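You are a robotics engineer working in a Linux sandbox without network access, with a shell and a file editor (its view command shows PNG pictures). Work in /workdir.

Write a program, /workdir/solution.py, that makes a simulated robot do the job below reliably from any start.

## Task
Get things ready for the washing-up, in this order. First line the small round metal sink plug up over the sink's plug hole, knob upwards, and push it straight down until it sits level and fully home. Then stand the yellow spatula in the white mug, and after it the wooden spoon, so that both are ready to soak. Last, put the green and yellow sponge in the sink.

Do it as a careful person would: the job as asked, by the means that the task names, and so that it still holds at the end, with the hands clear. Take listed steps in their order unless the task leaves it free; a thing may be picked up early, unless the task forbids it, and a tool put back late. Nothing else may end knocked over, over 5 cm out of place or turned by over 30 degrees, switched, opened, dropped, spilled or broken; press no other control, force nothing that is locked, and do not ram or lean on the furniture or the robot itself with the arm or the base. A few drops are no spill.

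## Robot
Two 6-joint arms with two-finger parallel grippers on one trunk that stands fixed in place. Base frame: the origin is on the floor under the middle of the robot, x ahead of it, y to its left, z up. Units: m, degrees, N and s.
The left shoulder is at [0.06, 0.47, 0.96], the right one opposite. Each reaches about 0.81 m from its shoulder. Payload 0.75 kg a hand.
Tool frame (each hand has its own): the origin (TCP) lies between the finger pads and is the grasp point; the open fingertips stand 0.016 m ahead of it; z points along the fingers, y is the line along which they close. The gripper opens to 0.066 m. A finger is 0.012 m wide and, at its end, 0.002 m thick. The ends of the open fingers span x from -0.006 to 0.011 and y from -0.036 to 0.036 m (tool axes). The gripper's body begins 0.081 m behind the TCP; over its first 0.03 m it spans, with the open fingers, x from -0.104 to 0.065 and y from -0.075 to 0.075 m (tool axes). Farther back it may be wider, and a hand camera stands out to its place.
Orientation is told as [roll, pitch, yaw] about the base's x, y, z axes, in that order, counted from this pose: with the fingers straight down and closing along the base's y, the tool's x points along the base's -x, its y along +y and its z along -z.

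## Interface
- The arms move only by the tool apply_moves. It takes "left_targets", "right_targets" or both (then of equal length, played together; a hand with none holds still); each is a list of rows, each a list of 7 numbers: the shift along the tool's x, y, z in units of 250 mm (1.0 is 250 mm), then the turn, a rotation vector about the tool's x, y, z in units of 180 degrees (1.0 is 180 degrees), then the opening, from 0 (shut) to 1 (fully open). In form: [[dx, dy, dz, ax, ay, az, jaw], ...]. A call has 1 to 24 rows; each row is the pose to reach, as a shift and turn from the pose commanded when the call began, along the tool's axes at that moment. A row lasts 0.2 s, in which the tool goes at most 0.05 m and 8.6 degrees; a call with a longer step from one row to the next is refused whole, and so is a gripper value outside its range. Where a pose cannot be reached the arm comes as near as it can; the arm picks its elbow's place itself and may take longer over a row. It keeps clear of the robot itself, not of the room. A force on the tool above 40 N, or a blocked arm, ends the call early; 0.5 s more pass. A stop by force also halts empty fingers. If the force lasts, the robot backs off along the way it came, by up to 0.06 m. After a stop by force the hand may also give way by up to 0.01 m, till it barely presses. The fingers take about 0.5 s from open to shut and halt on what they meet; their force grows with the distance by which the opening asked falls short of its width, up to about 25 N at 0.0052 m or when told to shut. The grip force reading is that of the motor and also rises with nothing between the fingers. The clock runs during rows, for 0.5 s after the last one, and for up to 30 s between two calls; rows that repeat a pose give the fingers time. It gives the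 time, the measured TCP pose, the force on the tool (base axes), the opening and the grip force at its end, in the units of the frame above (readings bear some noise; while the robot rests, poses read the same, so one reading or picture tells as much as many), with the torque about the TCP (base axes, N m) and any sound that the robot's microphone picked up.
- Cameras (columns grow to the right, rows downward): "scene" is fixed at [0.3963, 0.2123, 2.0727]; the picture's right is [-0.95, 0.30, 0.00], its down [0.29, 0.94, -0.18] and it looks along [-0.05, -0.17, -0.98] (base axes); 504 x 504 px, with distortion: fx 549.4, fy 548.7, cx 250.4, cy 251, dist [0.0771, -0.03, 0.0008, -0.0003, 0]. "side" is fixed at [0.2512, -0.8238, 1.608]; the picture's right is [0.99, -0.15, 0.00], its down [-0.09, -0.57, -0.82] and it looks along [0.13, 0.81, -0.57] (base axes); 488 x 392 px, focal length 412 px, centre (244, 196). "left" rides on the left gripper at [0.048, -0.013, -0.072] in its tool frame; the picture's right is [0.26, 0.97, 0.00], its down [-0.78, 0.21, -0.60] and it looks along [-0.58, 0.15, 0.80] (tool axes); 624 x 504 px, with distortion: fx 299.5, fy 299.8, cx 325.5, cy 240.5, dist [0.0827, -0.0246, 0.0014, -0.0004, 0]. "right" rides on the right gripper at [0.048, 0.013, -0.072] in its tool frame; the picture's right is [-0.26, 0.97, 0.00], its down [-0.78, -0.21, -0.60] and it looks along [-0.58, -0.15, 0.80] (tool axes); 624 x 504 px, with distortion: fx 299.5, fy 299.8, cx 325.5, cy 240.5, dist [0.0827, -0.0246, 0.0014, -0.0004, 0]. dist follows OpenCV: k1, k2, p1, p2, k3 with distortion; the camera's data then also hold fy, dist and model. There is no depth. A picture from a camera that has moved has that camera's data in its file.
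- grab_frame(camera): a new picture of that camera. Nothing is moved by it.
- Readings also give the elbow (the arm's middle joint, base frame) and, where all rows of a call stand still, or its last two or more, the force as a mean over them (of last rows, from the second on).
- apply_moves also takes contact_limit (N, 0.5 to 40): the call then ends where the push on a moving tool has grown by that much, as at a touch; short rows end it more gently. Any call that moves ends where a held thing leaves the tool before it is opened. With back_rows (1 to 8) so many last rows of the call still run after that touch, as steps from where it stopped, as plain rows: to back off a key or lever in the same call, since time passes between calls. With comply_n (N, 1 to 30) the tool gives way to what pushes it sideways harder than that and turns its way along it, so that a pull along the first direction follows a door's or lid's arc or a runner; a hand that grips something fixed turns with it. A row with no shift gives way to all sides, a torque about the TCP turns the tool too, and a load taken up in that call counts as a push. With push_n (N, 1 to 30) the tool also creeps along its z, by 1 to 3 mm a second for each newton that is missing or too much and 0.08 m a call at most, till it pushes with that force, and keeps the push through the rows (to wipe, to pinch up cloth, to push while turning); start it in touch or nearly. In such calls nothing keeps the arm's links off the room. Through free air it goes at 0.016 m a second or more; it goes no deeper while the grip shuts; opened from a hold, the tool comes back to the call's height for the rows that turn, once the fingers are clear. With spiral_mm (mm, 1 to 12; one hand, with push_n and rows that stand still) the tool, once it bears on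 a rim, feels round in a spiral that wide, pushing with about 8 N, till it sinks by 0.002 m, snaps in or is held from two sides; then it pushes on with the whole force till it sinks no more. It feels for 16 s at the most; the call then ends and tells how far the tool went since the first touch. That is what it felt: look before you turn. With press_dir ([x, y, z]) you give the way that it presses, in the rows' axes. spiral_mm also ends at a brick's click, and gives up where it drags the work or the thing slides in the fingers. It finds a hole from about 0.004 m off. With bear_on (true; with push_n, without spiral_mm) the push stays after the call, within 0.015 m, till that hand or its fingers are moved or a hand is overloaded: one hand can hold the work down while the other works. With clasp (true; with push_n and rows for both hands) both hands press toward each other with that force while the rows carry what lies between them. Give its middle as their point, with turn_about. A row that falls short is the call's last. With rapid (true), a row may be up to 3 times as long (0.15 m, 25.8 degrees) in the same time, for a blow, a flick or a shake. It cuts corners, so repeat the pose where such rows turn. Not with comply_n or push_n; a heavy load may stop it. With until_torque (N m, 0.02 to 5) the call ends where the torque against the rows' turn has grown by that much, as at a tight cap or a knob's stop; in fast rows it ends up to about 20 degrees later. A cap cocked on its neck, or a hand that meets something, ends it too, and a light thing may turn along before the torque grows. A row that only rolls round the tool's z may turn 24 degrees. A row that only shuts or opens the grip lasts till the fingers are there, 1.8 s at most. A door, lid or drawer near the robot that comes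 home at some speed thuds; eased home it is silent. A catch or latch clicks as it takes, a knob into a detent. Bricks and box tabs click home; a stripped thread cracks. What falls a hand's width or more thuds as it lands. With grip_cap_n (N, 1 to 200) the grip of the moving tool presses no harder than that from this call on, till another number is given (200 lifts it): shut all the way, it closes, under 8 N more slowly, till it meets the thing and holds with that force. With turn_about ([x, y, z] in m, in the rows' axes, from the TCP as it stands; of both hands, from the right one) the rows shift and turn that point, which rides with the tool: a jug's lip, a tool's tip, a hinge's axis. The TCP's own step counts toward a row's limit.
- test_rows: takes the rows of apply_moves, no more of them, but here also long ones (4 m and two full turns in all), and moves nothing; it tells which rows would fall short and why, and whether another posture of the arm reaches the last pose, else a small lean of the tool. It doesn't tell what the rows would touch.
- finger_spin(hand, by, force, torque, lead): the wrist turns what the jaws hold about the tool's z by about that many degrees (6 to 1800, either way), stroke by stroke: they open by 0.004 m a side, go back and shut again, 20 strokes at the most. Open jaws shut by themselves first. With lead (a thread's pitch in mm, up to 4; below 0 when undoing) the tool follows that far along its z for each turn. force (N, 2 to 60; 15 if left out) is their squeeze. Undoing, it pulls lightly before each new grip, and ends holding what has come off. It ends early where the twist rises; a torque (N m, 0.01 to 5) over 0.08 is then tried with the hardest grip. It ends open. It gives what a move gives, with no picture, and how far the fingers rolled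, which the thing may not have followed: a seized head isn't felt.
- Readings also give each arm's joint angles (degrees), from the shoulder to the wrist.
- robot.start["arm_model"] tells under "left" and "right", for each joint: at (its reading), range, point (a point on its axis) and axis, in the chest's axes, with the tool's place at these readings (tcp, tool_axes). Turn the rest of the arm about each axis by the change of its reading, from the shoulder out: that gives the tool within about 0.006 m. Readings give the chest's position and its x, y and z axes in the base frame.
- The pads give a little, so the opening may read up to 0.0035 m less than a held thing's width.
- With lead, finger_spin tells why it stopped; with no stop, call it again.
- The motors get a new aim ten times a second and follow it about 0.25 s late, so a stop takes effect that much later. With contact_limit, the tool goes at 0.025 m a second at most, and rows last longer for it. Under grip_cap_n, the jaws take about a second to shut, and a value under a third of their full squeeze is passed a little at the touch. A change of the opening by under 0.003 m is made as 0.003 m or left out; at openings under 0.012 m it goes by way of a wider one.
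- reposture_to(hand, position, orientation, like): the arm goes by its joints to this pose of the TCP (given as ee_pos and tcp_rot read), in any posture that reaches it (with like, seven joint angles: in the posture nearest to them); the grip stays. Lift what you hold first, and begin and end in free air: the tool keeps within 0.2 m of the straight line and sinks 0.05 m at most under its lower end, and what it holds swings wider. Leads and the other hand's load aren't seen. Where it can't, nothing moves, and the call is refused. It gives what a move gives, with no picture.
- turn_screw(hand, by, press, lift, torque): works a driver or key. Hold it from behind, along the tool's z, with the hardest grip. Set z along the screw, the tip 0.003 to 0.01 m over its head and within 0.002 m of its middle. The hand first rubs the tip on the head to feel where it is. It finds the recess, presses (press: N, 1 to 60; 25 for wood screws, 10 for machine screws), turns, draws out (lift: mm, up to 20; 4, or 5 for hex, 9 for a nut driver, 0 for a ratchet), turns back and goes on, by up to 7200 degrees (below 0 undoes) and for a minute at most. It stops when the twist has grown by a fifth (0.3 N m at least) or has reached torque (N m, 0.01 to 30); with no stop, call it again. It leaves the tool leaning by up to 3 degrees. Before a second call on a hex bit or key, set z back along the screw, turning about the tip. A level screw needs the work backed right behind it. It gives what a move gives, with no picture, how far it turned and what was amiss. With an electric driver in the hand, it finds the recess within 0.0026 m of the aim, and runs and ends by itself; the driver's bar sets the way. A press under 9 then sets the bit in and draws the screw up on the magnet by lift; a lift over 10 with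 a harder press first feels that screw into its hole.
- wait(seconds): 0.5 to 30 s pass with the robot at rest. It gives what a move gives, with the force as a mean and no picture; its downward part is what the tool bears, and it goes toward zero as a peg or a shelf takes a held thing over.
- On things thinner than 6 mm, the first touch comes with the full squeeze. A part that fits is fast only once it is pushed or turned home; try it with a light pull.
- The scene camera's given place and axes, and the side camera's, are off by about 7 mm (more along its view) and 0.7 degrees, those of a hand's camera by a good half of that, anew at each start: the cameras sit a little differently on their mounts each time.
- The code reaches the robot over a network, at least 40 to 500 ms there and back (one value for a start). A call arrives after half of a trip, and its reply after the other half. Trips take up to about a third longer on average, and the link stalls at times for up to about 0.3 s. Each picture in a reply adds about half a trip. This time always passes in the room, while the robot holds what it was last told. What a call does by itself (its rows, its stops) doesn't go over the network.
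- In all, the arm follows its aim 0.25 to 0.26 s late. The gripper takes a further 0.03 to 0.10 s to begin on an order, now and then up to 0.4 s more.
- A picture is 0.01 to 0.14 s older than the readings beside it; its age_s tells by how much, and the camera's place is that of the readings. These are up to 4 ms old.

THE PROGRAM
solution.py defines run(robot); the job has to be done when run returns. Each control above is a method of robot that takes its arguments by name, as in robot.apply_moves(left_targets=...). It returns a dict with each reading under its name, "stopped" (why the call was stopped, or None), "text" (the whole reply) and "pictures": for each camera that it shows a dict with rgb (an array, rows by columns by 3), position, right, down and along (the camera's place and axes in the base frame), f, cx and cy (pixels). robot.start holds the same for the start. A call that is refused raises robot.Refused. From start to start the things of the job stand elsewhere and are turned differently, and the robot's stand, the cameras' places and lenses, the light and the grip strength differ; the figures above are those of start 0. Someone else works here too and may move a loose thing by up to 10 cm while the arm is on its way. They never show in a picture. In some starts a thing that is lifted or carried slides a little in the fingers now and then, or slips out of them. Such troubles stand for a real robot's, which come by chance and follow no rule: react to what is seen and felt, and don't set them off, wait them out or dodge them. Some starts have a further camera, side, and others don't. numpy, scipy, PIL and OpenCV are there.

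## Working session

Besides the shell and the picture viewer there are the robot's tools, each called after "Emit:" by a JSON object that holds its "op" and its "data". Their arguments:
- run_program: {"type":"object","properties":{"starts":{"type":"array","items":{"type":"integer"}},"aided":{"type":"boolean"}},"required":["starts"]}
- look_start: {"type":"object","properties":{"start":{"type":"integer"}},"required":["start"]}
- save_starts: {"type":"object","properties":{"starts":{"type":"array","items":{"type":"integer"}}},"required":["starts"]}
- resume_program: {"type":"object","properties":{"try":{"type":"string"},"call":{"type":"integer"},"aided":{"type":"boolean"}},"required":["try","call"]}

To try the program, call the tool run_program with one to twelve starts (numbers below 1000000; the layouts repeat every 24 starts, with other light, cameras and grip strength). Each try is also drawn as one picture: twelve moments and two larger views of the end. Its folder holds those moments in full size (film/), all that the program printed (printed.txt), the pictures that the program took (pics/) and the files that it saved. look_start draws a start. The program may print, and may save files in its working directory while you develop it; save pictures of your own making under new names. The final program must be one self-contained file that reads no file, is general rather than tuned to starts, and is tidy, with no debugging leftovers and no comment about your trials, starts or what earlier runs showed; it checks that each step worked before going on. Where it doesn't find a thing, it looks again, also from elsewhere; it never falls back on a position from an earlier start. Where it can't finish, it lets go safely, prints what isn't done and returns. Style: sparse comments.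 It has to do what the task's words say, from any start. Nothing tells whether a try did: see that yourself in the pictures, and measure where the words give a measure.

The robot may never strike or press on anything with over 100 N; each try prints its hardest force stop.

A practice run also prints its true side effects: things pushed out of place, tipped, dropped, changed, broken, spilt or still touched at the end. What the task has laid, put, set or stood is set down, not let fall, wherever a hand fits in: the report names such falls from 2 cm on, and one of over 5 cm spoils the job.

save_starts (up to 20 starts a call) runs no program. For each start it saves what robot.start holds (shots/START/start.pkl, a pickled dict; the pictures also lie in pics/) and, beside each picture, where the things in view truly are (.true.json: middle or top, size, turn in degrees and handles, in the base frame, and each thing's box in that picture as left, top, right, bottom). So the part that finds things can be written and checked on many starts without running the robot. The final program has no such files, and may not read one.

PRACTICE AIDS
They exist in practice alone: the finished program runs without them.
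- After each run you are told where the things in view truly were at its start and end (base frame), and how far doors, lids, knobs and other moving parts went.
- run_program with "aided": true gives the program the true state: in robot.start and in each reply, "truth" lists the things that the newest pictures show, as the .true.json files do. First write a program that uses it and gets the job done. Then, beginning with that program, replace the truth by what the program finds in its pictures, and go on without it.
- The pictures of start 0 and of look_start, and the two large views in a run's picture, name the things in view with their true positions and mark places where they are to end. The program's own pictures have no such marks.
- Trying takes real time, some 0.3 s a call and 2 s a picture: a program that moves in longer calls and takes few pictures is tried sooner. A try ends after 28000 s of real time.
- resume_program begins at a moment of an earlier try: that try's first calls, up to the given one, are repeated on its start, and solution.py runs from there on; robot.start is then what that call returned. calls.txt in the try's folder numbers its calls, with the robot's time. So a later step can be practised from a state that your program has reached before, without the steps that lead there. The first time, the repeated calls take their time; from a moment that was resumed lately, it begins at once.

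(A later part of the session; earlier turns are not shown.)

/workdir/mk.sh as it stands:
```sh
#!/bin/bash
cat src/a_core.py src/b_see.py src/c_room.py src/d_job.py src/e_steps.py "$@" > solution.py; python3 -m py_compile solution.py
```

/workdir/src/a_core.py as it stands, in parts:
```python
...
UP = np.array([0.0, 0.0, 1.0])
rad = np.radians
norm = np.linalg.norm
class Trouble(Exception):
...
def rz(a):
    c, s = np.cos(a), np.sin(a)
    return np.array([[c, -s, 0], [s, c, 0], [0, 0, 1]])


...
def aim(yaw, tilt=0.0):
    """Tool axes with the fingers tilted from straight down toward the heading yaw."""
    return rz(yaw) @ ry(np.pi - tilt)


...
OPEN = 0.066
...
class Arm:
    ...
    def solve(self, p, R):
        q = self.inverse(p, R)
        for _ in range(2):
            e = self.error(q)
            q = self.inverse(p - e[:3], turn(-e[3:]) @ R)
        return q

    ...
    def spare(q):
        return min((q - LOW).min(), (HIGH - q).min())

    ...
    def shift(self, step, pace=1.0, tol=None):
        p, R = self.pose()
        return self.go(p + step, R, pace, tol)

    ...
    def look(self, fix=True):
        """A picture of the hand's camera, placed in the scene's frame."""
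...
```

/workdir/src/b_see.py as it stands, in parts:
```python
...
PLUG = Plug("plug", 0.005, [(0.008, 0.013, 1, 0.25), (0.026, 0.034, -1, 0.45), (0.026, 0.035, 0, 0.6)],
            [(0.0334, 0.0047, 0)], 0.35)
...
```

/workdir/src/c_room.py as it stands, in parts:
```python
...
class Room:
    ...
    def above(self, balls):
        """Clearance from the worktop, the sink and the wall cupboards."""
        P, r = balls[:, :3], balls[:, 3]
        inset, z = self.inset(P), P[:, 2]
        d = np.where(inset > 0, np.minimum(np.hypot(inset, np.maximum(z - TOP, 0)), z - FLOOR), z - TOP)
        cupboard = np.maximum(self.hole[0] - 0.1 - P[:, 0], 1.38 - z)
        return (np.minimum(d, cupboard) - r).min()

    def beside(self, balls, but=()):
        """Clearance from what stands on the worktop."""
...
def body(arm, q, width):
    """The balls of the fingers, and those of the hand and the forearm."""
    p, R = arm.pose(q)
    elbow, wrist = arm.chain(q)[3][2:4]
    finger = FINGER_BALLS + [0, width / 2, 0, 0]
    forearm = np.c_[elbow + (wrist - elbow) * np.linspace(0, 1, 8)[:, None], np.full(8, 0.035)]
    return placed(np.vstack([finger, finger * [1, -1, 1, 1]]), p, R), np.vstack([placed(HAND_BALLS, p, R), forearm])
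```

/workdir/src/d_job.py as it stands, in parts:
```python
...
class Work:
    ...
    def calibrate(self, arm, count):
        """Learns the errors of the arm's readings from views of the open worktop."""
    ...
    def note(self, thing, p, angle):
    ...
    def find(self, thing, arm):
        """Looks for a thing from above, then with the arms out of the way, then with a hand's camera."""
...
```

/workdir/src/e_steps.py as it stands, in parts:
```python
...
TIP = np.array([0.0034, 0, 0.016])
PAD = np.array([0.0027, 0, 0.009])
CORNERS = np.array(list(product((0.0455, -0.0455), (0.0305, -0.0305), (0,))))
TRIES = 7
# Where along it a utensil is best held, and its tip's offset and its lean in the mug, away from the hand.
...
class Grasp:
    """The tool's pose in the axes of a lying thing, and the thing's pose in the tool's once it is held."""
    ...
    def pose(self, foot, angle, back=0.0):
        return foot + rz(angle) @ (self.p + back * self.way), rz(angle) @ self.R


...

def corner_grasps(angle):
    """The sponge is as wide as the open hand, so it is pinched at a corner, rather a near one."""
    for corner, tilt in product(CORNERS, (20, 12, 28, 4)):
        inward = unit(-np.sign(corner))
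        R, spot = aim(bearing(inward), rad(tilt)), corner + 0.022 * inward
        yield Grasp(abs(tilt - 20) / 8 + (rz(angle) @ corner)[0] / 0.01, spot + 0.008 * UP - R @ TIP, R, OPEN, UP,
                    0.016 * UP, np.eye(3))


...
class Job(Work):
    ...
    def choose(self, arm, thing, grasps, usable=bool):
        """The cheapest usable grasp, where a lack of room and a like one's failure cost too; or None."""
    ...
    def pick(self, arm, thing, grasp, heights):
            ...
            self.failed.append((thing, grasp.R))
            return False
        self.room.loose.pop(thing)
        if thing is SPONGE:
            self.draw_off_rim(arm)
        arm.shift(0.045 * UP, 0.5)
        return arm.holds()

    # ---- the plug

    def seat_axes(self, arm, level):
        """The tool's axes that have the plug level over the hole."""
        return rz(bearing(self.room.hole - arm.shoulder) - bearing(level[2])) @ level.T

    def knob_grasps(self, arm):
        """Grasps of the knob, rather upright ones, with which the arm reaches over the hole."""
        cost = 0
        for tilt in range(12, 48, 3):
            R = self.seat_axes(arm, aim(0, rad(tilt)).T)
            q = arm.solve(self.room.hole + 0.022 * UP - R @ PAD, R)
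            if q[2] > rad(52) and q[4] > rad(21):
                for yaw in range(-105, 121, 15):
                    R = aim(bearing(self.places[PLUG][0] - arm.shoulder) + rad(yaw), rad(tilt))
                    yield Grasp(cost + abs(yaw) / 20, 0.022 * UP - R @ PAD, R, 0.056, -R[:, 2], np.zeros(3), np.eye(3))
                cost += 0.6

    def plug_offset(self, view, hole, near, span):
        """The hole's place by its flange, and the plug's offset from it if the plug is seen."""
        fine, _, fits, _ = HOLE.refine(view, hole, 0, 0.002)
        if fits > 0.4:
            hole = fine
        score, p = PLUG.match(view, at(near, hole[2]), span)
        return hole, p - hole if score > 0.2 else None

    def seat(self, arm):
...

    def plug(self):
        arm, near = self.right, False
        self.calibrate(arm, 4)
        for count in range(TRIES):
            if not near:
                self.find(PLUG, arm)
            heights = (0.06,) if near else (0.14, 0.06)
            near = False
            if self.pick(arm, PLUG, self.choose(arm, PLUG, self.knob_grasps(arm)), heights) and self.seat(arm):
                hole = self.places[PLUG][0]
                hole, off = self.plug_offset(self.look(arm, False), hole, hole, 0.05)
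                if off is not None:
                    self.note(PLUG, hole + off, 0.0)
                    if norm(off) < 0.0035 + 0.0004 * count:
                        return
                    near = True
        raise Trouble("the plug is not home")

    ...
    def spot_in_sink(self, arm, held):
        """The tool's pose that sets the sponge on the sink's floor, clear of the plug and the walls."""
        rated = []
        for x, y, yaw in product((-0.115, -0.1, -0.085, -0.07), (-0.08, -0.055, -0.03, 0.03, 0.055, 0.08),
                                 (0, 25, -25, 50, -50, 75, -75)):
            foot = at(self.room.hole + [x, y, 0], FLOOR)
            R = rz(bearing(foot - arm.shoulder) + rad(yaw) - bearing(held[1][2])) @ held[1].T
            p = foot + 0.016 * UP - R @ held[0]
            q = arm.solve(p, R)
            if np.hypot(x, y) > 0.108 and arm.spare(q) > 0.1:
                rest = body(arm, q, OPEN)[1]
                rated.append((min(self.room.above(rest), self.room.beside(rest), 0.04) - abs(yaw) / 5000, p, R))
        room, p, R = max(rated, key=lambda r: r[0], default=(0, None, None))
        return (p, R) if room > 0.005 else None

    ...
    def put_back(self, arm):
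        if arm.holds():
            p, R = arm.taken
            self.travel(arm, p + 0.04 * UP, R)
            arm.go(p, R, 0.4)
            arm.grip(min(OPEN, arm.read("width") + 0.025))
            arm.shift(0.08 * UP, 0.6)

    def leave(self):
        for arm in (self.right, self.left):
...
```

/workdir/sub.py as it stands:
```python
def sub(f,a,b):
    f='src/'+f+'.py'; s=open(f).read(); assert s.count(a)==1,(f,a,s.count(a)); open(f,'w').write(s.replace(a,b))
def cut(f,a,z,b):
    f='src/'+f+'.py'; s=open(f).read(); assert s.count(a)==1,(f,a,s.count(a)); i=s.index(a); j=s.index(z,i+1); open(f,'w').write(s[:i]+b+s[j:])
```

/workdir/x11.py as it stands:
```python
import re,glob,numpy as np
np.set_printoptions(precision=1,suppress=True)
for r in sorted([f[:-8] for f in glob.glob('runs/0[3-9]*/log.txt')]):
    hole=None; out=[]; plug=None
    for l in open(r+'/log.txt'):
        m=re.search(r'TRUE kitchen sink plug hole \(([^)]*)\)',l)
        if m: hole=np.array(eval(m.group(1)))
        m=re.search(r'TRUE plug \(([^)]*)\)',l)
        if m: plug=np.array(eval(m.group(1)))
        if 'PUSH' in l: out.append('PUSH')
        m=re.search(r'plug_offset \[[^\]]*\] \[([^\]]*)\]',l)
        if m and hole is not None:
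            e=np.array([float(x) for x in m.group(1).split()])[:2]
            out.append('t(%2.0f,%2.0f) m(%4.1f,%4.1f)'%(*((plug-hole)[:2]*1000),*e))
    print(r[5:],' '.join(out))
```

```bash
cd /workdir && python3 - <<'E'
from sub import *
sub('e_steps','''def corner_grasps(angle):''','''def leaning_grasps():
    """Grasps of the plug's knob with the hand leaning any way."""
    for tilt, yaw, roll in product((8, 18, 28, 38), range(0, 360, 20), range(0, 360, 30)):
        R = aim(rad(yaw), rad(tilt)) @ rz(rad(roll))
        if abs(R[2, 1]) < 0.28:
            yield Grasp(tilt / 10 + 6 * abs(R[2, 1]), KNOB - R @ PAD, R, 0.044, -R[:, 2], np.zeros(3), np.eye(3))


def corner_grasps(angle):''')
sub('e_steps','''PAD = np.array([0.0027, 0, 0.009])
''','''PAD = np.array([0.0027, 0, 0.009])
KNOB = 0.022 * UP
''')
sub('e_steps','self.room.hole + 0.022 * UP - R @ PAD','self.room.hole + KNOB - R @ PAD')
sub('e_steps','abs(yaw) / 20, 0.022 * UP - R @ PAD','abs(yaw) / 20, KNOB - R @ PAD')
sub('e_steps','''    # ---- the plug
''','''    def leeway(self, arm, p, R):
        """How much room the open hand has behind its fingers at a pose."""
        q = arm.solve(p, R)
        rest = body(arm, q, OPEN)[1]
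        return min(self.room.above(rest), self.room.beside(rest), 0.04) if arm.spare(q) > 0.1 else -1.0

    # ---- the plug
''')
cut('e_steps','    def plug(self):','        raise Trouble("the plug is not home")','''    def fetch(self, arm):
        """Brings the plug out of a tight place onto the open floor of the sink."""
        grasp, foot = self.choose(arm, PLUG, leaning_grasps()), self.room.hole + [-0.06, 0.04, 0]
        if self.pick(arm, PLUG, grasp, (0.14, 0.06)):
            turns = rad(np.arange(-160, 181, 20))
            angle = max(turns, key=lambda a: self.leeway(arm, *grasp.pose(foot, a)) - abs(a) / 200)
            arm.taken = grasp.pose(foot, angle)
            self.put_back(arm)
            self.note(PLUG, foot, 0.0)

    def plug(self):
        arm, near = self.right, False
        self.calibrate(arm, 4)
        for count in range(TRIES):
            if not near:
                self.find(PLUG, arm)
            grasp, heights = self.choose(arm, PLUG, self.knob_grasps(arm)), (0.06,) if near else (0.14, 0.06)
            near = False
            if grasp is None:
                self.fetch(arm)
            elif self.pick(arm, PLUG, grasp, heights) and self.seat(arm):
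                hole = self.places[PLUG][0]
                hole, off = self.plug_offset(self.look(arm, False), hole, hole, 0.05)
                if off is not None:
                    self.note(PLUG, hole + off, 0.0)
                    if norm(off) < 0.0035 + 0.0004 * count:
                        return
                    near = True
''')
sub('e_steps','''            q = arm.solve(p, R)
            if np.hypot(x, y) > 0.108 and arm.spare(q) > 0.1:
                rest = body(arm, q, OPEN)[1]
                rated.append((min(self.room.above(rest), self.room.beside(rest), 0.04) - abs(yaw) / 5000, p, R))
        room, p, R = max(rated, key=lambda r: r[0], default=(0, None, None))
''','''            if np.hypot(x, y) > 0.108:
                rated.append((self.leeway(arm, p, R) - abs(yaw) / 5000, p, R))
        room, p, R = max(rated, key=lambda r: r[0])
''')
sub('e_steps','''            arm.shift(0.08 * UP, 0.6)

    def leave''','''            arm.shift(-0.08 * R[:, 2], 0.6)

    def leave''')
E
./mk.sh src/dev.py
```

```text
(no output)
```

Emit:
{"op": "resume_program", "data": {"try": "040_start92", "call": 38, "aided": true}}

```text
start 92: the program ran to its end; ended at 437 s after 225 calls; force stops 0; side effects: none; picture: runs/041_start92/film.png
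truly, at the start (base frame, m): plug middle [0.27, -0.064, 0.923], turned 3.0 degrees; kitchen sink plug hole top [0.573, -0.16, 0.74], turned -90.0 degrees; spatula middle [0.389, 0.42, 0.913], turned -175.0 degrees; mug middle [0.469, 0.097, 0.957], turned -64.0 degrees; wooden spoon middle [0.333, 0.177, 0.919], turned 84.0 degrees; sponge middle [0.273, -0.241, 0.926]; sink bowl inside top [0.543, -0.16, 0.74], turned -90.0 degrees; milk pan middle [0.364, -0.782, 1.007], turned 160.0 degrees; kettle switch middle [0.523, 0.263, 0.948], turned to 0.0 degrees (shut 0.0, open 14.0); kettle lid middle [0.621, 0.315, 1.125], turned to -0.0 degrees (shut 0.0, open 82.0); kettle middle [0.62, 0.287, 1.024], turned -90.0 degrees
truly, at the end (base frame, m): plug middle [0.573, -0.159, 0.753], turned -137.0 degrees; kitchen sink plug hole top [0.573, -0.16, 0.74], turned -90.0 degrees; spatula middle [0.497, 0.113, 1.015], turned 0.0 degrees; mug middle [0.469, 0.097, 0.957], turned -64.0 degrees; wooden spoon middle [0.411, 0.123, 1.058], turned -10.0 degrees; sponge middle [0.467, -0.095, 0.756]; sink bowl inside top [0.543, -0.16, 0.74], turned -90.0 degrees; milk pan middle [0.364, -0.782, 1.007], turned 160.0 degrees; kettle switch middle [0.523, 0.263, 0.948], turned to 0.0 degrees (shut 0.0, open 14.0); kettle lid middle [0.621, 0.315, 1.125], turned to -0.0 degrees (shut 0.0, open 82.0)
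truly, parts that move: kettle switch turns from 0 (shut) to 14 (open) degrees: 0 at the start, 0 to 0 on the way, 0 at the end; kettle lid turns from 0 (shut) to 82 (open) degrees: -0 at the start, -0 to -0 on the way, -0 at the end; top kitchen unit drawer slides from 0 (shut) to 475 (open) mm: 0 at the start, 0 to 0 on the way, 0 at the end; tap spout turns from 0 (shut) to 60 (open) degrees: 0 at the start, 0 to 0 on the way, 0 at the end; tap lever turns from 0 (shut) to 40 (open) degrees: 0 at the start, 0 to 0 on the way, 0 at the end; second kitchen unit drawer slides from 0 (shut) to 475 (open) mm: 0 at the start, 0 to 0 on the way, 0 at the end; kitchen unit sink cupboard door turns from 0 (shut) to 94 (open) degrees: 0 at the start, 0 to 0 on the way, 0 at the end; third kitchen unit drawer slides from 0 (shut) to 475 (open) mm: 0 at the start, 0 to 0 on the way, 0 at the end
All done.
```

```bash
cd /workdir && awk '/choose plug|leeway/{f=1} f' runs/041_start92/log.txt | grep -v -E "search|refine|match" | head -48 | cut -c1-140; python3 x11.py | grep -E "^04" | cut -c1-170
```

```text
   choose plug cost 3.8 p [ 0.0059 -0.0049  0.0274] tilt 38 yaw -40 open 0.044
   grip right (0.044,) -> 0.0439 force 0.1
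   route right margin -0.001
    mv r 116.1 n 24 to [ 0.4372 -0.1303  0.817 ] err [-0.7  1.1 -1.7] 0.2 q [27 50 67 36 82 57] F [22 11 -6] w 0.0439 
  view 6 right t 117.2  fixed False tcp [ 0.4371 -0.1304  0.817 ] innov [-0.1 -0.1 -0. ] [-0.  0.  0.]
   confirm => True
    mv r 118.9 n 1 to [ 0.4384 -0.1261  0.8203] err [1.2 2.1 2.9] 0.4 q [27 50 66 36 82 57] F [-1  0 -7] w 0.0439 
    mv r 120.1 n 1 to [ 0.437  -0.1292  0.8158] err [-0.2 -1.1 -1.7] 0.2 q [27 49 68 36 81 56] F [20 10 -5] w 0.0439 
  view 7 right t 121.2  fixed False tcp [ 0.4371 -0.1295  0.8159] innov [ 0.1 -0.3  0.1] [-0.  0. -0.]
   confirm => True
    mv r 123.2 n 2 to [ 0.4171 -0.1117  0.7873] err [-1.4  0.8  1.2] 0.4 q [30 51 71 38 76 55] F [6 2 4] w 0.0439 
    mv r 124.4 n 1 to [ 0.4181 -0.1129  0.7847] err [-0.4 -0.4 -1.5] 0.6 q [30 52 70 37 77 55] F [-13  -7   5] w 0.0439 
    mv r 125.8 n 1 to [ 0.4087 -0.1033  0.7697] err [-0.3  1.3  0.4] 0.3 q [31 53 71 39 74 55] F [6 2 5] w 0.0439 
   grip right (0,) -> 0.019 force 20.0
    mv r 130.0 n 3 to [ 0.4069 -0.1047  0.8113] err [-1.5 -1.6 -2.6] 0.5 q [31 48 72 38 78 58] F [10  6 -8] w 0.019 
   pick => True
   route right margin 0.000
    mv r 133.7 n 13 to [ 0.5021 -0.1082  0.8102] err [0.7 2.1 2.9] 0.4 q [ 31  37  94  53  22 108] F [16  9 -8] w 0.019 
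    mv r 135.8 n 2 to [ 0.5028 -0.1115  0.7691] err [ 1.3 -1.2  1.7] 0.2 q [31 42 94 64 19 96] F [-12  -7   8] w 0.019 
   grip right (0.044,) -> 0.0442 force 0.1
    mv r 139.3 n 5 to [ 0.4784 -0.1531  0.8321] err [ 0.1  0.6 -0.5] 0.9 q [ 28  28 106  59  22  98] F [12  8 -9] w 0.0442 
      TRUE plug (0.512, -0.123, 0.753) -124.0 0
  view 8 scene
   spot => True
   choose plug cost 0.0 p [0.0006 0.0005 0.0314] tilt 12 yaw 39 open 0.056
   grip right (0.056,) -> 0.0561 force 0.0
   route right margin 0.000
    mv r 148.7 n 25 to [ 0.4829 -0.1256  0.9103] err [-0.5  0.7  2.1] 0.4 q [37 32 73  1 63 -2] F [-15 -11  -2] w 0.0561 
  view 9 right t 149.8  fixed False tcp [ 0.483  -0.1255  0.9104] innov [0.1 0.1 0.1] [ 0. -0.  0.]
   confirm => True
    mv r 151.9 n 5 to [ 0.4962 -0.1145  0.8292] err [-0.7 -0.5 -0.5] 0.3 q [37 41 73  1 55 -2] F [-15 -12   4] w 0.0561 
      TRUE plug (0.561, -0.054, 0.753) -122.0 0
  view 10 right t 153.0  fixed False tcp [ 0.4964 -0.1142  0.8294] innov [0.3 0.3 0.2] [ 0.  -0.1  0. ]
   confirm => FAILED
   spot => True
   pick => FAILED
  view 11 scene
   spot => True
   choose plug cost 2.8 p [-0.0011 -0.0065  0.0287] tilt 28 yaw -100 open 0.044
   grip right (0.044,) -> 0.0442 force 0.0
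   route right margin 0.000
    mv r 160.6 n 30 to [ 0.5392 -0.1125  0.8929] err [-0.1 -2.1  0.6] 0.3 q [ 28  41  64  26  59 119] F [ 9  5 -5] w 0.0442 
  view 12 right t 161.8  fixed False tcp [ 0.5394 -0.1125  0.8934] innov [ 0.2 -0.   0.5] [ 0.  -0.  -0.1]
   confirm => True
    mv r 163.9 n 5 to [ 0.5449 -0.0713  0.8201] err [-0.9 -0.2 -1.5] 0.1 q [ 31  52  57  27  54 120] F [-21 -13   2] w 0.0442 
  view 13 right t 165.0  fixed False tcp [ 0.5459 -0.0708  0.8198] innov [ 1.   0.5 -0.3] [-0.1 -0.  -0.1]
   confirm => True
    mv r 166.8 n 2 to [ 0.5475 -0.0535  0.789 ] err [-1.8 -0.2  1. ] 0.4 q [ 33  59  51  26  54 121] F [-21 -15   5] w 0.0442 
040_start84 t( 4,-4) m( 3.2,-0.5) t( 2,-4) m( 1.9, 0.1) t(-1,-5) m(-1.2,-2.2) PUSH t( 1,-4) m(-0.8,-1.4)
040_start88 t(-1, 0) m(-2.4, 1.2) PUSH t( 2, 2) m(-0.4, 1.9)
040_start89 t(-1, 0) m(-0.4,-0.0) PUSH t(-1, 0) m(-0.5,-2.0)
040_start90 t(-2,-2) m(-3.2,-1.3) PUSH t(-1,-1) m(-0.5,-0.5)
040_start91 t( 1,-1) m( 1.8,-0.4) t( 0,-1) m( 0.4,-1.7) PUSH t( 0,-2) m( 0.3,-1.2)
040_start92 
040_start93 t(-2,-1) m(-1.2,-0.6) PUSH t(-2,-1) m(-1.6,-1.5)
040_start94 t(-3,-1) m(-2.8,-0.7) PUSH t(-2,-1) m(-3.5,-0.7) t(-4, 1) m(-3.7, 1.5) t(-1, 0) m(-0.2, 0.0) PUSH t(-2,-1) m(-1.2,-1.6)
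040_start95 t(-1,-1) m(-2.1,-1.1) PUSH t(-1,-1) m(-0.1,-1.5)
040_start96 t( 3,-1) m( 2.2,-1.3) t( 1, 0) m( 2.2,-0.5) t(-2, 1) m(-2.2, 0.4) PUSH t(-2, 1) m(-1.2, 0.8)
040_start97 t(-1, 1) m(-0.0, 1.5) PUSH t(-2, 0) m(-4.9,-0.5) t( 8, 1) m( 6.3, 2.3) t( 2,-1) m( 0.6, 0.0) PUSH t(-5,-2) m(-4.9,-1.4) t( 0,-1) m(-2.2,-0.1) PUSH t( 0,-3) m(
040_start98 t(-1,-1) m(-2.2,-0.8) PUSH t( 1, 0) m( 0.6,-0.1)
041_start92 t( 0,-1) m(-0.8,-0.2) PUSH t( 0, 1) m( 0.7,-0.3)
```

Emit:
{"op": "run_program", "data": {"starts": [82,92,99,100,101,102,103,104,105,106,107,108], "aided": true}}

```text
start 82: the program ran to its end; ended at 375 s after 242 calls; force stops 0; side effects: none; picture: runs/042_start82/film.png
truly, at the start (base frame, m): plug middle [0.375, -0.14, 0.923], turned -100.0 degrees; kitchen sink plug hole top [0.673, -0.21, 0.74], turned -90.0 degrees; spatula middle [0.464, 0.34, 0.913], turned -13.0 degrees; mug middle [0.558, 0.2, 0.957], turned -98.0 degrees; wooden spoon middle [0.358, 0.122, 0.918], turned -91.0 degrees; sponge middle [0.371, -0.271, 0.927]; sink bowl inside top [0.643, -0.21, 0.74], turned -90.0 degrees
truly, at the end (base frame, m): plug middle [0.673, -0.211, 0.753], turned 154.0 degrees; kitchen sink plug hole top [0.673, -0.21, 0.74], turned -90.0 degrees; spatula middle [0.596, 0.215, 1.013], turned -6.0 degrees; mug middle [0.558, 0.2, 0.957], turned -98.0 degrees; wooden spoon middle [0.513, 0.221, 1.061], turned -7.0 degrees; sponge middle [0.573, -0.145, 0.756]; sink bowl inside top [0.643, -0.21, 0.74], turned -90.0 degrees
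truly, parts that move: kettle switch turns from 0 (shut) to 14 (open) degrees: 0 at the start, 0 to 0 on the way, 0 at the end; top kitchen unit drawer slides from 0 (shut) to 475 (open) mm: 0 at the start, 0 to 0 on the way, 0 at the end; tap spout turns from 0 (shut) to 60 (open) degrees: 0 at the start, 0 to 0 on the way, 0 at the end; tap lever turns from 0 (shut) to 40 (open) degrees: 0 at the start, 0 to 0 on the way, 0 at the end; kitchen unit sink cupboard door turns from 0 (shut) to 94 (open) degrees: 0 at the start, 0 to 0 on the way, 0 at the end; second kitchen unit drawer slides from 0 (shut) to 475 (open) mm: 0 at the start, 0 to 0 on the way, 0 at the end; kettle lid turns from 0 (shut) to 82 (open) degrees: -0 at the start, -0 to -0 on the way, -0 at the end
All done.

start 92: the program ran to its end; ended at 367 s after 218 calls; force stops 0; side effects: none; picture: runs/042_start92/film.png
truly, at the start (base frame, m): plug middle [0.27, -0.064, 0.923], turned 3.0 degrees; kitchen sink plug hole top [0.573, -0.16, 0.74], turned -90.0 degrees; spatula middle [0.389, 0.42, 0.913], turned -175.0 degrees; mug middle [0.469, 0.097, 0.957], turned -64.0 degrees; wooden spoon middle [0.333, 0.177, 0.919], turned 84.0 degrees; sponge middle [0.273, -0.241, 0.926]; sink bowl inside top [0.543, -0.16, 0.74], turned -90.0 degrees; milk pan middle [0.364, -0.782, 1.007], turned 160.0 degrees; kettle switch middle [0.523, 0.263, 0.948], turned to 0.0 degrees (shut 0.0, open 14.0); kettle lid middle [0.621, 0.315, 1.125], turned to -0.0 degrees (shut 0.0, open 82.0); kettle middle [0.62, 0.287, 1.024], turned -90.0 degrees
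truly, at the end (base frame, m): plug middle [0.574, -0.159, 0.753], turned -27.0 degrees; kitchen sink plug hole top [0.573, -0.16, 0.74], turned -90.0 degrees; spatula middle [0.495, 0.104, 1.015], turned -15.0 degrees; mug middle [0.469, 0.097, 0.957], turned -64.0 degrees; wooden spoon middle [0.412, 0.127, 1.058], turned -16.0 degrees; sponge middle [0.466, -0.094, 0.756]; sink bowl inside top [0.543, -0.16, 0.74], turned -90.0 degrees; milk pan middle [0.364, -0.782, 1.007], turned 160.0 degrees; kettle switch middle [0.523, 0.263, 0.948], turned to 0.0 degrees (shut 0.0, open 14.0); kettle lid middle [0.621, 0.315, 1.125], turned to -0.0 degrees (shut 0.0, open 82.0)
truly, parts that move: kettle switch turns from 0 (shut) to 14 (open) degrees: 0 at the start, 0 to 0 on the way, 0 at the end; kettle lid turns from 0 (shut) to 82 (open) degrees: -0 at the start, -0 to -0 on the way, -0 at the end; top kitchen unit drawer slides from 0 (shut) to 475 (open) mm: 0 at the start, 0 to 0 on the way, 0 at the end; tap spout turns from 0 (shut) to 60 (open) degrees: 0 at the start, 0 to 0 on the way, 0 at the end; tap lever turns from 0 (shut) to 40 (open) degrees: 0 at the start, 0 to 0 on the way, 0 at the end; second kitchen unit drawer slides from 0 (shut) to 475 (open) mm: 0 at the start, 0 to 0 on the way, 0 at the end; kitchen unit sink cupboard door turns from 0 (shut) to 94 (open) degrees: 0 at the start, 0 to 0 on the way, 0 at the end
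All done.

start 99: the program ran to its end; ended at 336 s after 180 calls; force stops 0; side effects: none; picture: runs/042_start99/film.png
truly, at the start (base frame, m): plug middle [0.261, -0.051, 0.923], turned -78.0 degrees; kitchen sink plug hole top [0.573, -0.21, 0.74], turned -90.0 degrees; spatula middle [0.351, 0.293, 0.913], turned 95.0 degrees; mug middle [0.45, 0.208, 0.957], turned 90.0 degrees; wooden spoon middle [0.261, 0.155, 0.918], turned 91.0 degrees; sponge middle [0.263, -0.38, 0.926]; sink bowl inside top [0.543, -0.21, 0.74], turned -90.0 degrees; kettle lid middle [0.621, 0.265, 1.125], turned to -0.0 degrees (shut 0.0, open 82.0); kettle switch middle [0.523, 0.213, 0.948], turned to 0.0 degrees (shut 0.0, open 14.0); kettle middle [0.62, 0.237, 1.024], turned -90.0 degrees; milk pan middle [0.364, -0.832, 1.007], turned 160.0 degrees; kettle base middle [0.62, 0.268, 0.921], turned -90.0 degrees
truly, at the end (base frame, m): plug middle [0.573, -0.212, 0.753], turned -119.0 degrees; kitchen sink plug hole top [0.573, -0.21, 0.74], turned -90.0 degrees; spatula middle [0.484, 0.184, 1.013], turned -10.0 degrees; mug middle [0.45, 0.208, 0.957], turned 90.0 degrees; wooden spoon middle [0.405, 0.204, 1.061], turned -19.0 degrees; sponge middle [0.469, -0.147, 0.756]; sink bowl inside top [0.543, -0.21, 0.74], turned -90.0 degrees; milk pan middle [0.364, -0.832, 1.007], turned 160.0 degrees
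truly, parts that move: kettle lid turns from 0 (shut) to 82 (open) degrees: -0 at the start, -0 to -0 on the way, -0 at the end; kettle switch turns from 0 (shut) to 14 (open) degrees: 0 at the start, 0 to 0 on the way, 0 at the end; top kitchen unit drawer slides from 0 (shut) to 475 (open) mm: 0 at the start, 0 to 0 on the way, 0 at the end; tap spout turns from 0 (shut) to 60 (open) degrees: 0 at the start, 0 to 0 on the way, 0 at the end; tap lever turns from 0 (shut) to 40 (open) degrees: 0 at the start, 0 to 0 on the way, 0 at the end; second kitchen unit drawer slides from 0 (shut) to 475 (open) mm: 0 at the start, 0 to 0 on the way, 0 at the end; kitchen unit sink cupboard door turns from 0 (shut) to 94 (open) degrees: 0 at the start, 0 to 0 on the way, 0 at the end
All done.

start 100: the program ran to its end; ended at 307 s after 184 calls; force stops 0; side effects: none; picture: runs/042_start100/film.png
truly, at the start (base frame, m): plug middle [0.312, -0.074, 0.923], turned -29.0 degrees; kitchen sink plug hole top [0.623, -0.211, 0.74], turned -90.0 degrees; spatula middle [0.433, 0.269, 0.913], turned -64.0 degrees; mug middle [0.461, 0.054, 0.957], turned -145.0 degrees; wooden spoon middle [0.33, 0.15, 0.918], turned -90.0 degrees; sponge middle [0.336, -0.297, 0.927]; sink bowl inside top [0.593, -0.211, 0.74], turned -90.0 degrees; kettle lid middle [0.671, 0.264, 1.125], turned to -0.0 degrees (shut 0.0, open 82.0); kettle switch middle [0.573, 0.212, 0.948], turned to 0.0 degrees (shut 0.0, open 14.0)
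truly, at the end (base frame, m): plug middle [0.622, -0.209, 0.753], turned -61.0 degrees; kitchen sink plug hole top [0.623, -0.211, 0.74], turned -90.0 degrees; spatula middle [0.508, 0.048, 1.012], turned -27.0 degrees; mug middle [0.461, 0.054, 0.957], turned -145.0 degrees; wooden spoon middle [0.432, 0.08, 1.062], turned -21.0 degrees; sponge middle [0.519, -0.144, 0.756]; sink bowl inside top [0.593, -0.211, 0.74], turned -90.0 degrees; milk pan middle [0.414, -0.832, 1.007], turned 160.0 degrees
truly, parts that move: kettle lid turns from 0 (shut) to 82 (open) degrees: -0 at the start, -0 to -0 on the way, -0 at the end; kettle switch turns from 0 (shut) to 14 (open) degrees: 0 at the start, 0 to 0 on the way, 0 at the end; top kitchen unit drawer slides from 0 (shut) to 475 (open) mm: 0 at the start, 0 to 0 on the way, 0 at the end; tap spout turns from 0 (shut) to 60 (open) degrees: 0 at the start, 0 to 0 on the way, 0 at the end; second kitchen unit drawer slides from 0 (shut) to 475 (open) mm: 0 at the start, 0 to 0 on the way, 0 at the end; kitchen unit sink cupboard door turns from 0 (shut) to 94 (open) degrees: 0 at the start, 0 to 0 on the way, 0 at the end; third kitchen unit drawer slides from 0 (shut) to 475 (open) mm: 0 at the start, 0 to 0 on the way, 0 at the end; tap lever turns from 0 (shut) to 40 (open) degrees: 0 at the start, 0 to 0 on the way, 0 at the end
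All done.

start 101: the program ran to its end; ended at 369 s after 192 calls; force stops 0; side effects: none; picture: runs/042_start101/film.png
truly, at the start (base frame, m): plug middle [0.379, -0.117, 0.923], turned 116.0 degrees; kitchen sink plug hole top [0.673, -0.26, 0.74], turned -90.0 degrees; spatula middle [0.45, 0.218, 0.913], turned -90.0 degrees; mug middle [0.559, 0.163, 0.957], turned -105.0 degrees; wooden spoon middle [0.356, 0.115, 0.918], turned -89.0 degrees; sponge middle [0.365, -0.292, 0.926]; sink bowl inside top [0.643, -0.26, 0.74], turned -90.0 degrees
truly, at the end (base frame, m): plug middle [0.676, -0.26, 0.753], turned 91.0 degrees; kitchen sink plug hole top [0.673, -0.26, 0.74], turned -90.0 degrees; spatula middle [0.598, 0.175, 1.013], turned -10.0 degrees; mug middle [0.559, 0.163, 0.957], turned -104.0 degrees; wooden spoon middle [0.516, 0.182, 1.061], turned -4.0 degrees; sponge middle [0.574, -0.202, 0.756]; sink bowl inside top [0.643, -0.26, 0.74], turned -90.0 degrees
truly, parts that move: kettle switch turns from 0 (shut) to 14 (open) degrees: 0 at the start, 0 to 0 on the way, 0 at the end; top kitchen unit drawer slides from 0 (shut) to 475 (open) mm: 0 at the start, 0 to 0 on the way, 0 at the end; kettle lid turns from 0 (shut) to 82 (open) degrees: -0 at the start, -0 to -0 on the way, -0 at the end; tap spout turns from 0 (shut) to 60 (open) degrees: 0 at the start, 0 to 0 on the way, 0 at the end; tap lever turns from 0 (shut) to 40 (open) degrees: 0 at the start, 0 to 0 on the way, 0 at the end; second kitchen unit drawer slides from 0 (shut) to 475 (open) mm: 0 at the start, 0 to 0 on the way, 0 at the end; kitchen unit sink cupboard door turns from 0 (shut) to 94 (open) degrees: 0 at the start,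 0 to 0 on the way, 0 at the end; third kitchen unit drawer slides from 0 (shut) to 475 (open) mm: 0 at the start, 0 to 0 on the way, 0 at the end
All done.

start 102: the program ran to its end; ended at 287 s after 171 calls; force stops 0; side effects: none; picture: runs/042_start102/film.png
truly, at the start (base frame, m): plug middle [0.321, -0.132, 0.923], turned -112.0 degrees; kitchen sink plug hole top [0.623, -0.261, 0.74], turned -90.0 degrees; spatula middle [0.383, 0.299, 0.913], turned -9.0 degrees; mug middle [0.477, 0.099, 0.957], turned 87.0 degrees; wooden spoon middle [0.366, 0.083, 0.918], turned -81.0 degrees; sponge middle [0.323, -0.26, 0.926]; sink bowl inside top [0.593, -0.261, 0.74], turned -90.0 degrees
truly, at the end (base frame, m): plug middle [0.622, -0.26, 0.753], turned -157.0 degrees; kitchen sink plug hole top [0.623, -0.261, 0.74], turned -90.0 degrees; spatula middle [0.508, 0.067, 1.011], turned -25.0 degrees; mug middle [0.477, 0.099, 0.957], turned 87.0 degrees; wooden spoon middle [0.435, 0.096, 1.063], turned -21.0 degrees; sponge middle [0.519, -0.192, 0.756]; sink bowl inside top [0.593, -0.261, 0.74], turned -90.0 degrees
truly, parts that move: kettle switch turns from 0 (shut) to 14 (open) degrees: 0 at the start, 0 to 0 on the way, 0 at the end; top kitchen unit drawer slides from 0 (shut) to 475 (open) mm: 0 at the start, 0 to 0 on the way, 0 at the end; kettle lid turns from 0 (shut) to 82 (open) degrees: -0 at the start, -0 to -0 on the way, -0 at the end; tap spout turns from 0 (shut) to 60 (open) degrees: 0 at the start, 0 to 0 on the way, 0 at the end; tap lever turns from 0 (shut) to 40 (open) degrees: 0 at the start, 0 to 0 on the way, 0 at the end; second kitchen unit drawer slides from 0 (shut) to 475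 (open) mm: 0 at the start, 0 to 0 on the way, 0 at the end; kitchen unit sink cupboard door turns from 0 (shut) to 94 (open) degrees: 0 at the start, 0 to 0 on the way, 0 at the end
All done.

start 103: the program ran to its end; ended at 381 s after 212 calls; force stops 0; side effects: none; picture: runs/042_start103/film.png
truly, at the start (base frame, m): plug middle [0.284, -0.058, 0.923], turned -133.0 degrees; kitchen sink plug hole top [0.573, -0.21, 0.74], turned -90.0 degrees; spatula middle [0.352, 0.223, 0.913], turned -81.0 degrees; mug middle [0.46, 0.241, 0.957], turned -81.0 degrees; wooden spoon middle [0.259, 0.208, 0.918], turned -89.0 degrees; sponge middle [0.271, -0.322, 0.926]; sink bowl inside top [0.543, -0.21, 0.74], turned -90.0 degrees; kettle lid middle [0.621, 0.265, 1.125], turned to -0.0 degrees (shut 0.0, open 82.0); kettle switch middle [0.523, 0.213, 0.948], turned to 0.0 degrees (shut 0.0, open 14.0); kettle middle [0.62, 0.237, 1.024], turned -90.0 degrees; tap spout middle [0.7, -0.21, 1.182], turned to 0.0 degrees (shut 0.0, open 60.0)
truly, at the end (base frame, m): plug middle [0.576, -0.216, 0.753], turned -167.0 degrees; kitchen sink plug hole top [0.573, -0.21, 0.74], turned -90.0 degrees; spatula middle [0.491, 0.264, 1.01], turned 5.0 degrees; mug middle [0.46, 0.242, 0.957], turned -81.0 degrees; wooden spoon middle [0.422, 0.263, 1.065], turned -4.0 degrees; sponge middle [0.456, -0.174, 0.756]; sink bowl inside top [0.543, -0.21, 0.74], turned -90.0 degrees; milk pan middle [0.364, -0.832, 1.007], turned 160.0 degrees
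truly, parts that move: kettle lid turns from 0 (shut) to 82 (open) degrees: -0 at the start, -0 to -0 on the way, -0 at the end; kettle switch turns from 0 (shut) to 14 (open) degrees: 0 at the start, 0 to 0 on the way, 0 at the end; tap spout turns from 0 (shut) to 60 (open) degrees: 0 at the start, 0 to 0 on the way, 0 at the end; top kitchen unit drawer slides from 0 (shut) to 475 (open) mm: 0 at the start, 0 to 0 on the way, 0 at the end; tap lever turns from 0 (shut) to 40 (open) degrees: 0 at the start, 0 to 0 on the way, 0 at the end; second kitchen unit drawer slides from 0 (shut) to 475 (open) mm: 0 at the start, 0 to 0 on the way, 0 at the end; kitchen unit sink cupboard door turns from 0 (shut) to 94 (open) degrees: 0 at the start, 0 to 0 on the way, 0 at the end; third kitchen unit drawer slides from 0 (shut) to 475 (open) mm: 0 at the start, 0 to 0 on the way, 0 at the end
All done.

start 104: the program ran to its end; ended at 330 s after 174 calls; force stops 0; side effects: none; picture: runs/042_start104/film.png
truly, at the start (base frame, m): plug middle [0.321, -0.181, 0.923], turned -91.0 degrees; kitchen sink plug hole top [0.623, -0.261, 0.74], turned -90.0 degrees; spatula middle [0.4, 0.217, 0.913], turned -90.0 degrees; mug middle [0.485, 0.136, 0.957], turned -102.0 degrees; wooden spoon middle [0.33, 0.1, 0.918], turned -90.0 degrees; sponge middle [0.317, -0.344, 0.926]; sink bowl inside top [0.593, -0.261, 0.74], turned -90.0 degrees
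truly, at the end (base frame, m): plug middle [0.621, -0.26, 0.753], turned -119.0 degrees; kitchen sink plug hole top [0.623, -0.261, 0.74], turned -90.0 degrees; spatula middle [0.524, 0.147, 1.012], turned -12.0 degrees; mug middle [0.485, 0.136, 0.957], turned -102.0 degrees; wooden spoon middle [0.445, 0.168, 1.062], turned -21.0 degrees; sponge middle [0.524, -0.195, 0.756]; sink bowl inside top [0.593, -0.261, 0.74], turned -90.0 degrees
truly, parts that move: kettle switch turns from 0 (shut) to 14 (open) degrees: 0 at the start, 0 to 0 on the way, 0 at the end; top kitchen unit drawer slides from 0 (shut) to 475 (open) mm: 0 at the start, 0 to 0 on the way, 0 at the end; kettle lid turns from 0 (shut) to 82 (open) degrees: -0 at the start, -0 to -0 on the way, -0 at the end; tap spout turns from 0 (shut) to 60 (open) degrees: 0 at the start, 0 to 0 on the way, 0 at the end; tap lever turns from 0 (shut) to 40 (open) degrees: 0 at the start, 0 to 0 on the way, 0 at the end; second kitchen unit drawer slides from 0 (shut) to 475 (open) mm: 0 at the start, 0 to 0 on the way, 0 at the end; kitchen unit sink cupboard door turns from 0 (shut) to 94 (open) degrees: 0 at the start, 0 to 0 on the way, 0 at the end
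All done.

start 105: the program ran to its end; ended at 296 s after 174 calls; force stops 0; side effects: none; picture: runs/042_start105/film.png
truly, at the start (base frame, m): plug middle [0.383, -0.074, 0.923], turned 56.0 degrees; kitchen sink plug hole top [0.673, -0.21, 0.74], turned -90.0 degrees; spatula middle [0.457, 0.241, 0.913], turned 95.0 degrees; mug middle [0.557, 0.066, 0.957], turned -106.0 degrees; wooden spoon middle [0.365, 0.151, 0.918], turned 93.0 degrees; sponge middle [0.368, -0.332, 0.926]; sink bowl inside top [0.643, -0.21, 0.74], turned -90.0 degrees
truly, at the end (base frame, m): plug middle [0.675, -0.21, 0.753], turned 28.0 degrees; kitchen sink plug hole top [0.673, -0.21, 0.74], turned -90.0 degrees; spatula middle [0.596, 0.074, 1.011], turned -15.0 degrees; mug middle [0.557, 0.066, 0.957], turned -106.0 degrees; wooden spoon middle [0.519, 0.097, 1.063], turned -21.0 degrees; sponge middle [0.57, -0.146, 0.756]; sink bowl inside top [0.643, -0.21, 0.74], turned -90.0 degrees
truly, parts that move: kettle switch turns from 0 (shut) to 14 (open) degrees: 0 at the start, 0 to 0 on the way, 0 at the end; top kitchen unit drawer slides from 0 (shut) to 475 (open) mm: 0 at the start, 0 to 0 on the way, 0 at the end; tap spout turns from 0 (shut) to 60 (open) degrees: 0 at the start, 0 to 0 on the way, 0 at the end; tap lever turns from 0 (shut) to 40 (open) degrees: 0 at the start, 0 to 0 on the way, 0 at the end; second kitchen unit drawer slides from 0 (shut) to 475 (open) mm: 0 at the start, 0 to 0 on the way, 0 at the end; kitchen unit sink cupboard door turns from 0 (shut) to 94 (open) degrees: 0 at the start, 0 to 0 on the way, 0 at the end; kettle lid turns from 0 (shut) to 82 (open) degrees: -0 at the start, -0 to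 -0 on the way, -0 at the end
All done.

start 106: the program ran to its end; ended at 353 s after 179 calls; force stops 0; side effects: none; picture: runs/042_start106/film.png
truly, at the start (base frame, m): plug middle [0.375, -0.14, 0.923], turned -100.0 degrees; kitchen sink plug hole top [0.673, -0.21, 0.74], turned -90.0 degrees; spatula middle [0.464, 0.34, 0.913], turned -13.0 degrees; mug middle [0.558, 0.2, 0.957], turned -98.0 degrees; wooden spoon middle [0.358, 0.122, 0.918], turned -91.0 degrees; sponge middle [0.371, -0.271, 0.927]; sink bowl inside top [0.643, -0.21, 0.74], turned -90.0 degrees
truly, at the end (base frame, m): plug middle [0.673, -0.21, 0.753], turned -122.0 degrees; kitchen sink plug hole top [0.673, -0.21, 0.74], turned -90.0 degrees; spatula middle [0.596, 0.215, 1.012], turned -6.0 degrees; mug middle [0.558, 0.2, 0.957], turned -98.0 degrees; wooden spoon middle [0.515, 0.22, 1.062], turned -5.0 degrees; sponge middle [0.571, -0.144, 0.756]; sink bowl inside top [0.643, -0.21, 0.74], turned -90.0 degrees; milk pan middle [0.464, -0.832, 1.007], turned 160.0 degrees
truly, parts that move: kettle switch turns from 0 (shut) to 14 (open) degrees: 0 at the start, 0 to 0 on the way, 0 at the end; top kitchen unit drawer slides from 0 (shut) to 475 (open) mm: 0 at the start, 0 to 0 on the way, 0 at the end; tap spout turns from 0 (shut) to 60 (open) degrees: 0 at the start, 0 to 0 on the way, 0 at the end; tap lever turns from 0 (shut) to 40 (open) degrees: 0 at the start, 0 to 0 on the way, 0 at the end; second kitchen unit drawer slides from 0 (shut) to 475 (open) mm: 0 at the start, 0 to 0 on the way, 0 at the end; kitchen unit sink cupboard door turns from 0 (shut) to 94 (open) degrees: 0 at the start, 0 to 0 on the way, 0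 at the end; kettle lid turns from 0 (shut) to 82 (open) degrees: -0 at the start, -0 to -0 on the way, -0 at the end
All done.

start 107: the program ran to its end; ended at 297 s after 185 calls; force stops 0; side effects: none; picture: runs/042_start107/film.png
truly, at the start (base frame, m): plug middle [0.323, -0.125, 0.923], turned 69.0 degrees; kitchen sink plug hole top [0.623, -0.26, 0.74], turned -90.0 degrees; spatula middle [0.4, 0.218, 0.913], turned -90.0 degrees; mug middle [0.503, 0.061, 0.957], turned -92.0 degrees; wooden spoon middle [0.33, 0.1, 0.918], turned -90.0 degrees; sponge middle [0.325, -0.276, 0.926]; sink bowl inside top [0.593, -0.26, 0.74], turned -90.0 degrees
truly, at the end (base frame, m): plug middle [0.622, -0.26, 0.753], turned 35.0 degrees; kitchen sink plug hole top [0.623, -0.26, 0.74], turned -90.0 degrees; spatula middle [0.536, 0.068, 1.01], turned -18.0 degrees; mug middle [0.503, 0.061, 0.957], turned -92.0 degrees; wooden spoon middle [0.466, 0.088, 1.064], turned -14.0 degrees; sponge middle [0.516, -0.192, 0.756]; sink bowl inside top [0.593, -0.26, 0.74], turned -90.0 degrees
truly, parts that move: kettle switch turns from 0 (shut) to 14 (open) degrees: 0 at the start, 0 to 0 on the way, 0 at the end; top kitchen unit drawer slides from 0 (shut) to 475 (open) mm: 0 at the start, 0 to 0 on the way, 0 at the end; kettle lid turns from 0 (shut) to 82 (open) degrees: -0 at the start, -0 to -0 on the way, -0 at the end; tap spout turns from 0 (shut) to 60 (open) degrees: 0 at the start, 0 to 0 on the way, 0 at the end; tap lever turns from 0 (shut) to 40 (open) degrees: 0 at the start, 0 to 0 on the way, 0 at the end; second kitchen unit drawer slides from 0 (shut) to 475 (open) mm: 0 at the start, 0 to 0 on the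 way, 0 at the end; kitchen unit sink cupboard door turns from 0 (shut) to 94 (open) degrees: 0 at the start, 0 to 0 on the way, 0 at the end
All done.

start 108: the program ran to its end; ended at 307 s after 187 calls; force stops 0; side effects: none; picture: runs/042_start108/film.png
truly, at the start (base frame, m): plug middle [0.323, -0.152, 0.923], turned -105.0 degrees; kitchen sink plug hole top [0.623, -0.21, 0.74], turned -90.0 degrees; spatula middle [0.4, 0.268, 0.913], turned -90.0 degrees; mug middle [0.456, 0.082, 0.957], turned -152.0 degrees; wooden spoon middle [0.321, 0.123, 0.918], turned 83.0 degrees; sponge middle [0.334, -0.281, 0.926]; sink bowl inside top [0.593, -0.21, 0.74], turned -90.0 degrees; kettle lid middle [0.671, 0.265, 1.125], turned to -0.0 degrees (shut 0.0, open 82.0); kettle switch middle [0.573, 0.213, 0.948], turned to 0.0 degrees (shut 0.0, open 14.0)
truly, at the end (base frame, m): plug middle [0.622, -0.212, 0.753], turned -131.0 degrees; kitchen sink plug hole top [0.623, -0.21, 0.74], turned -90.0 degrees; spatula middle [0.504, 0.079, 1.011], turned -18.0 degrees; mug middle [0.456, 0.081, 0.957], turned -152.0 degrees; wooden spoon middle [0.428, 0.1, 1.063], turned -14.0 degrees; sponge middle [0.504, -0.17, 0.756]; sink bowl inside top [0.593, -0.21, 0.74], turned -90.0 degrees; milk pan middle [0.414, -0.832, 1.007], turned 160.0 degrees
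truly, parts that move: kettle lid turns from 0 (shut) to 82 (open) degrees: -0 at the start, -0 to -0 on the way, -0 at the end; kettle switch turns from 0 (shut) to 14 (open) degrees: 0 at the start, 0 to 0 on the way, 0 at the end; top kitchen unit drawer slides from 0 (shut) to 475 (open) mm: 0 at the start, 0 to 0 on the way, 0 at the end; tap spout turns from 0 (shut) to 60 (open) degrees: 0 at the start, 0 to 0 on the way, 0 at the end; tap lever turns from 0 (shut) to 40 (open) degrees: 0 at the start, 0 to 0 on the way, 0 at the end; second kitchen unit drawer slides from 0 (shut) to 475 (open) mm: 0 at the start, 0 to 0 on the way, 0 at the end; kitchen unit sink cupboard door turns from 0 (shut) to 94 (open) degrees: 0 at the start, 0 to 0 on the way, 0 at the end; third kitchen unit drawer slides from 0 (shut) to 475 (open) mm: 0 at the start, 0 to 0 on the way, 0 at the end
All done.
```

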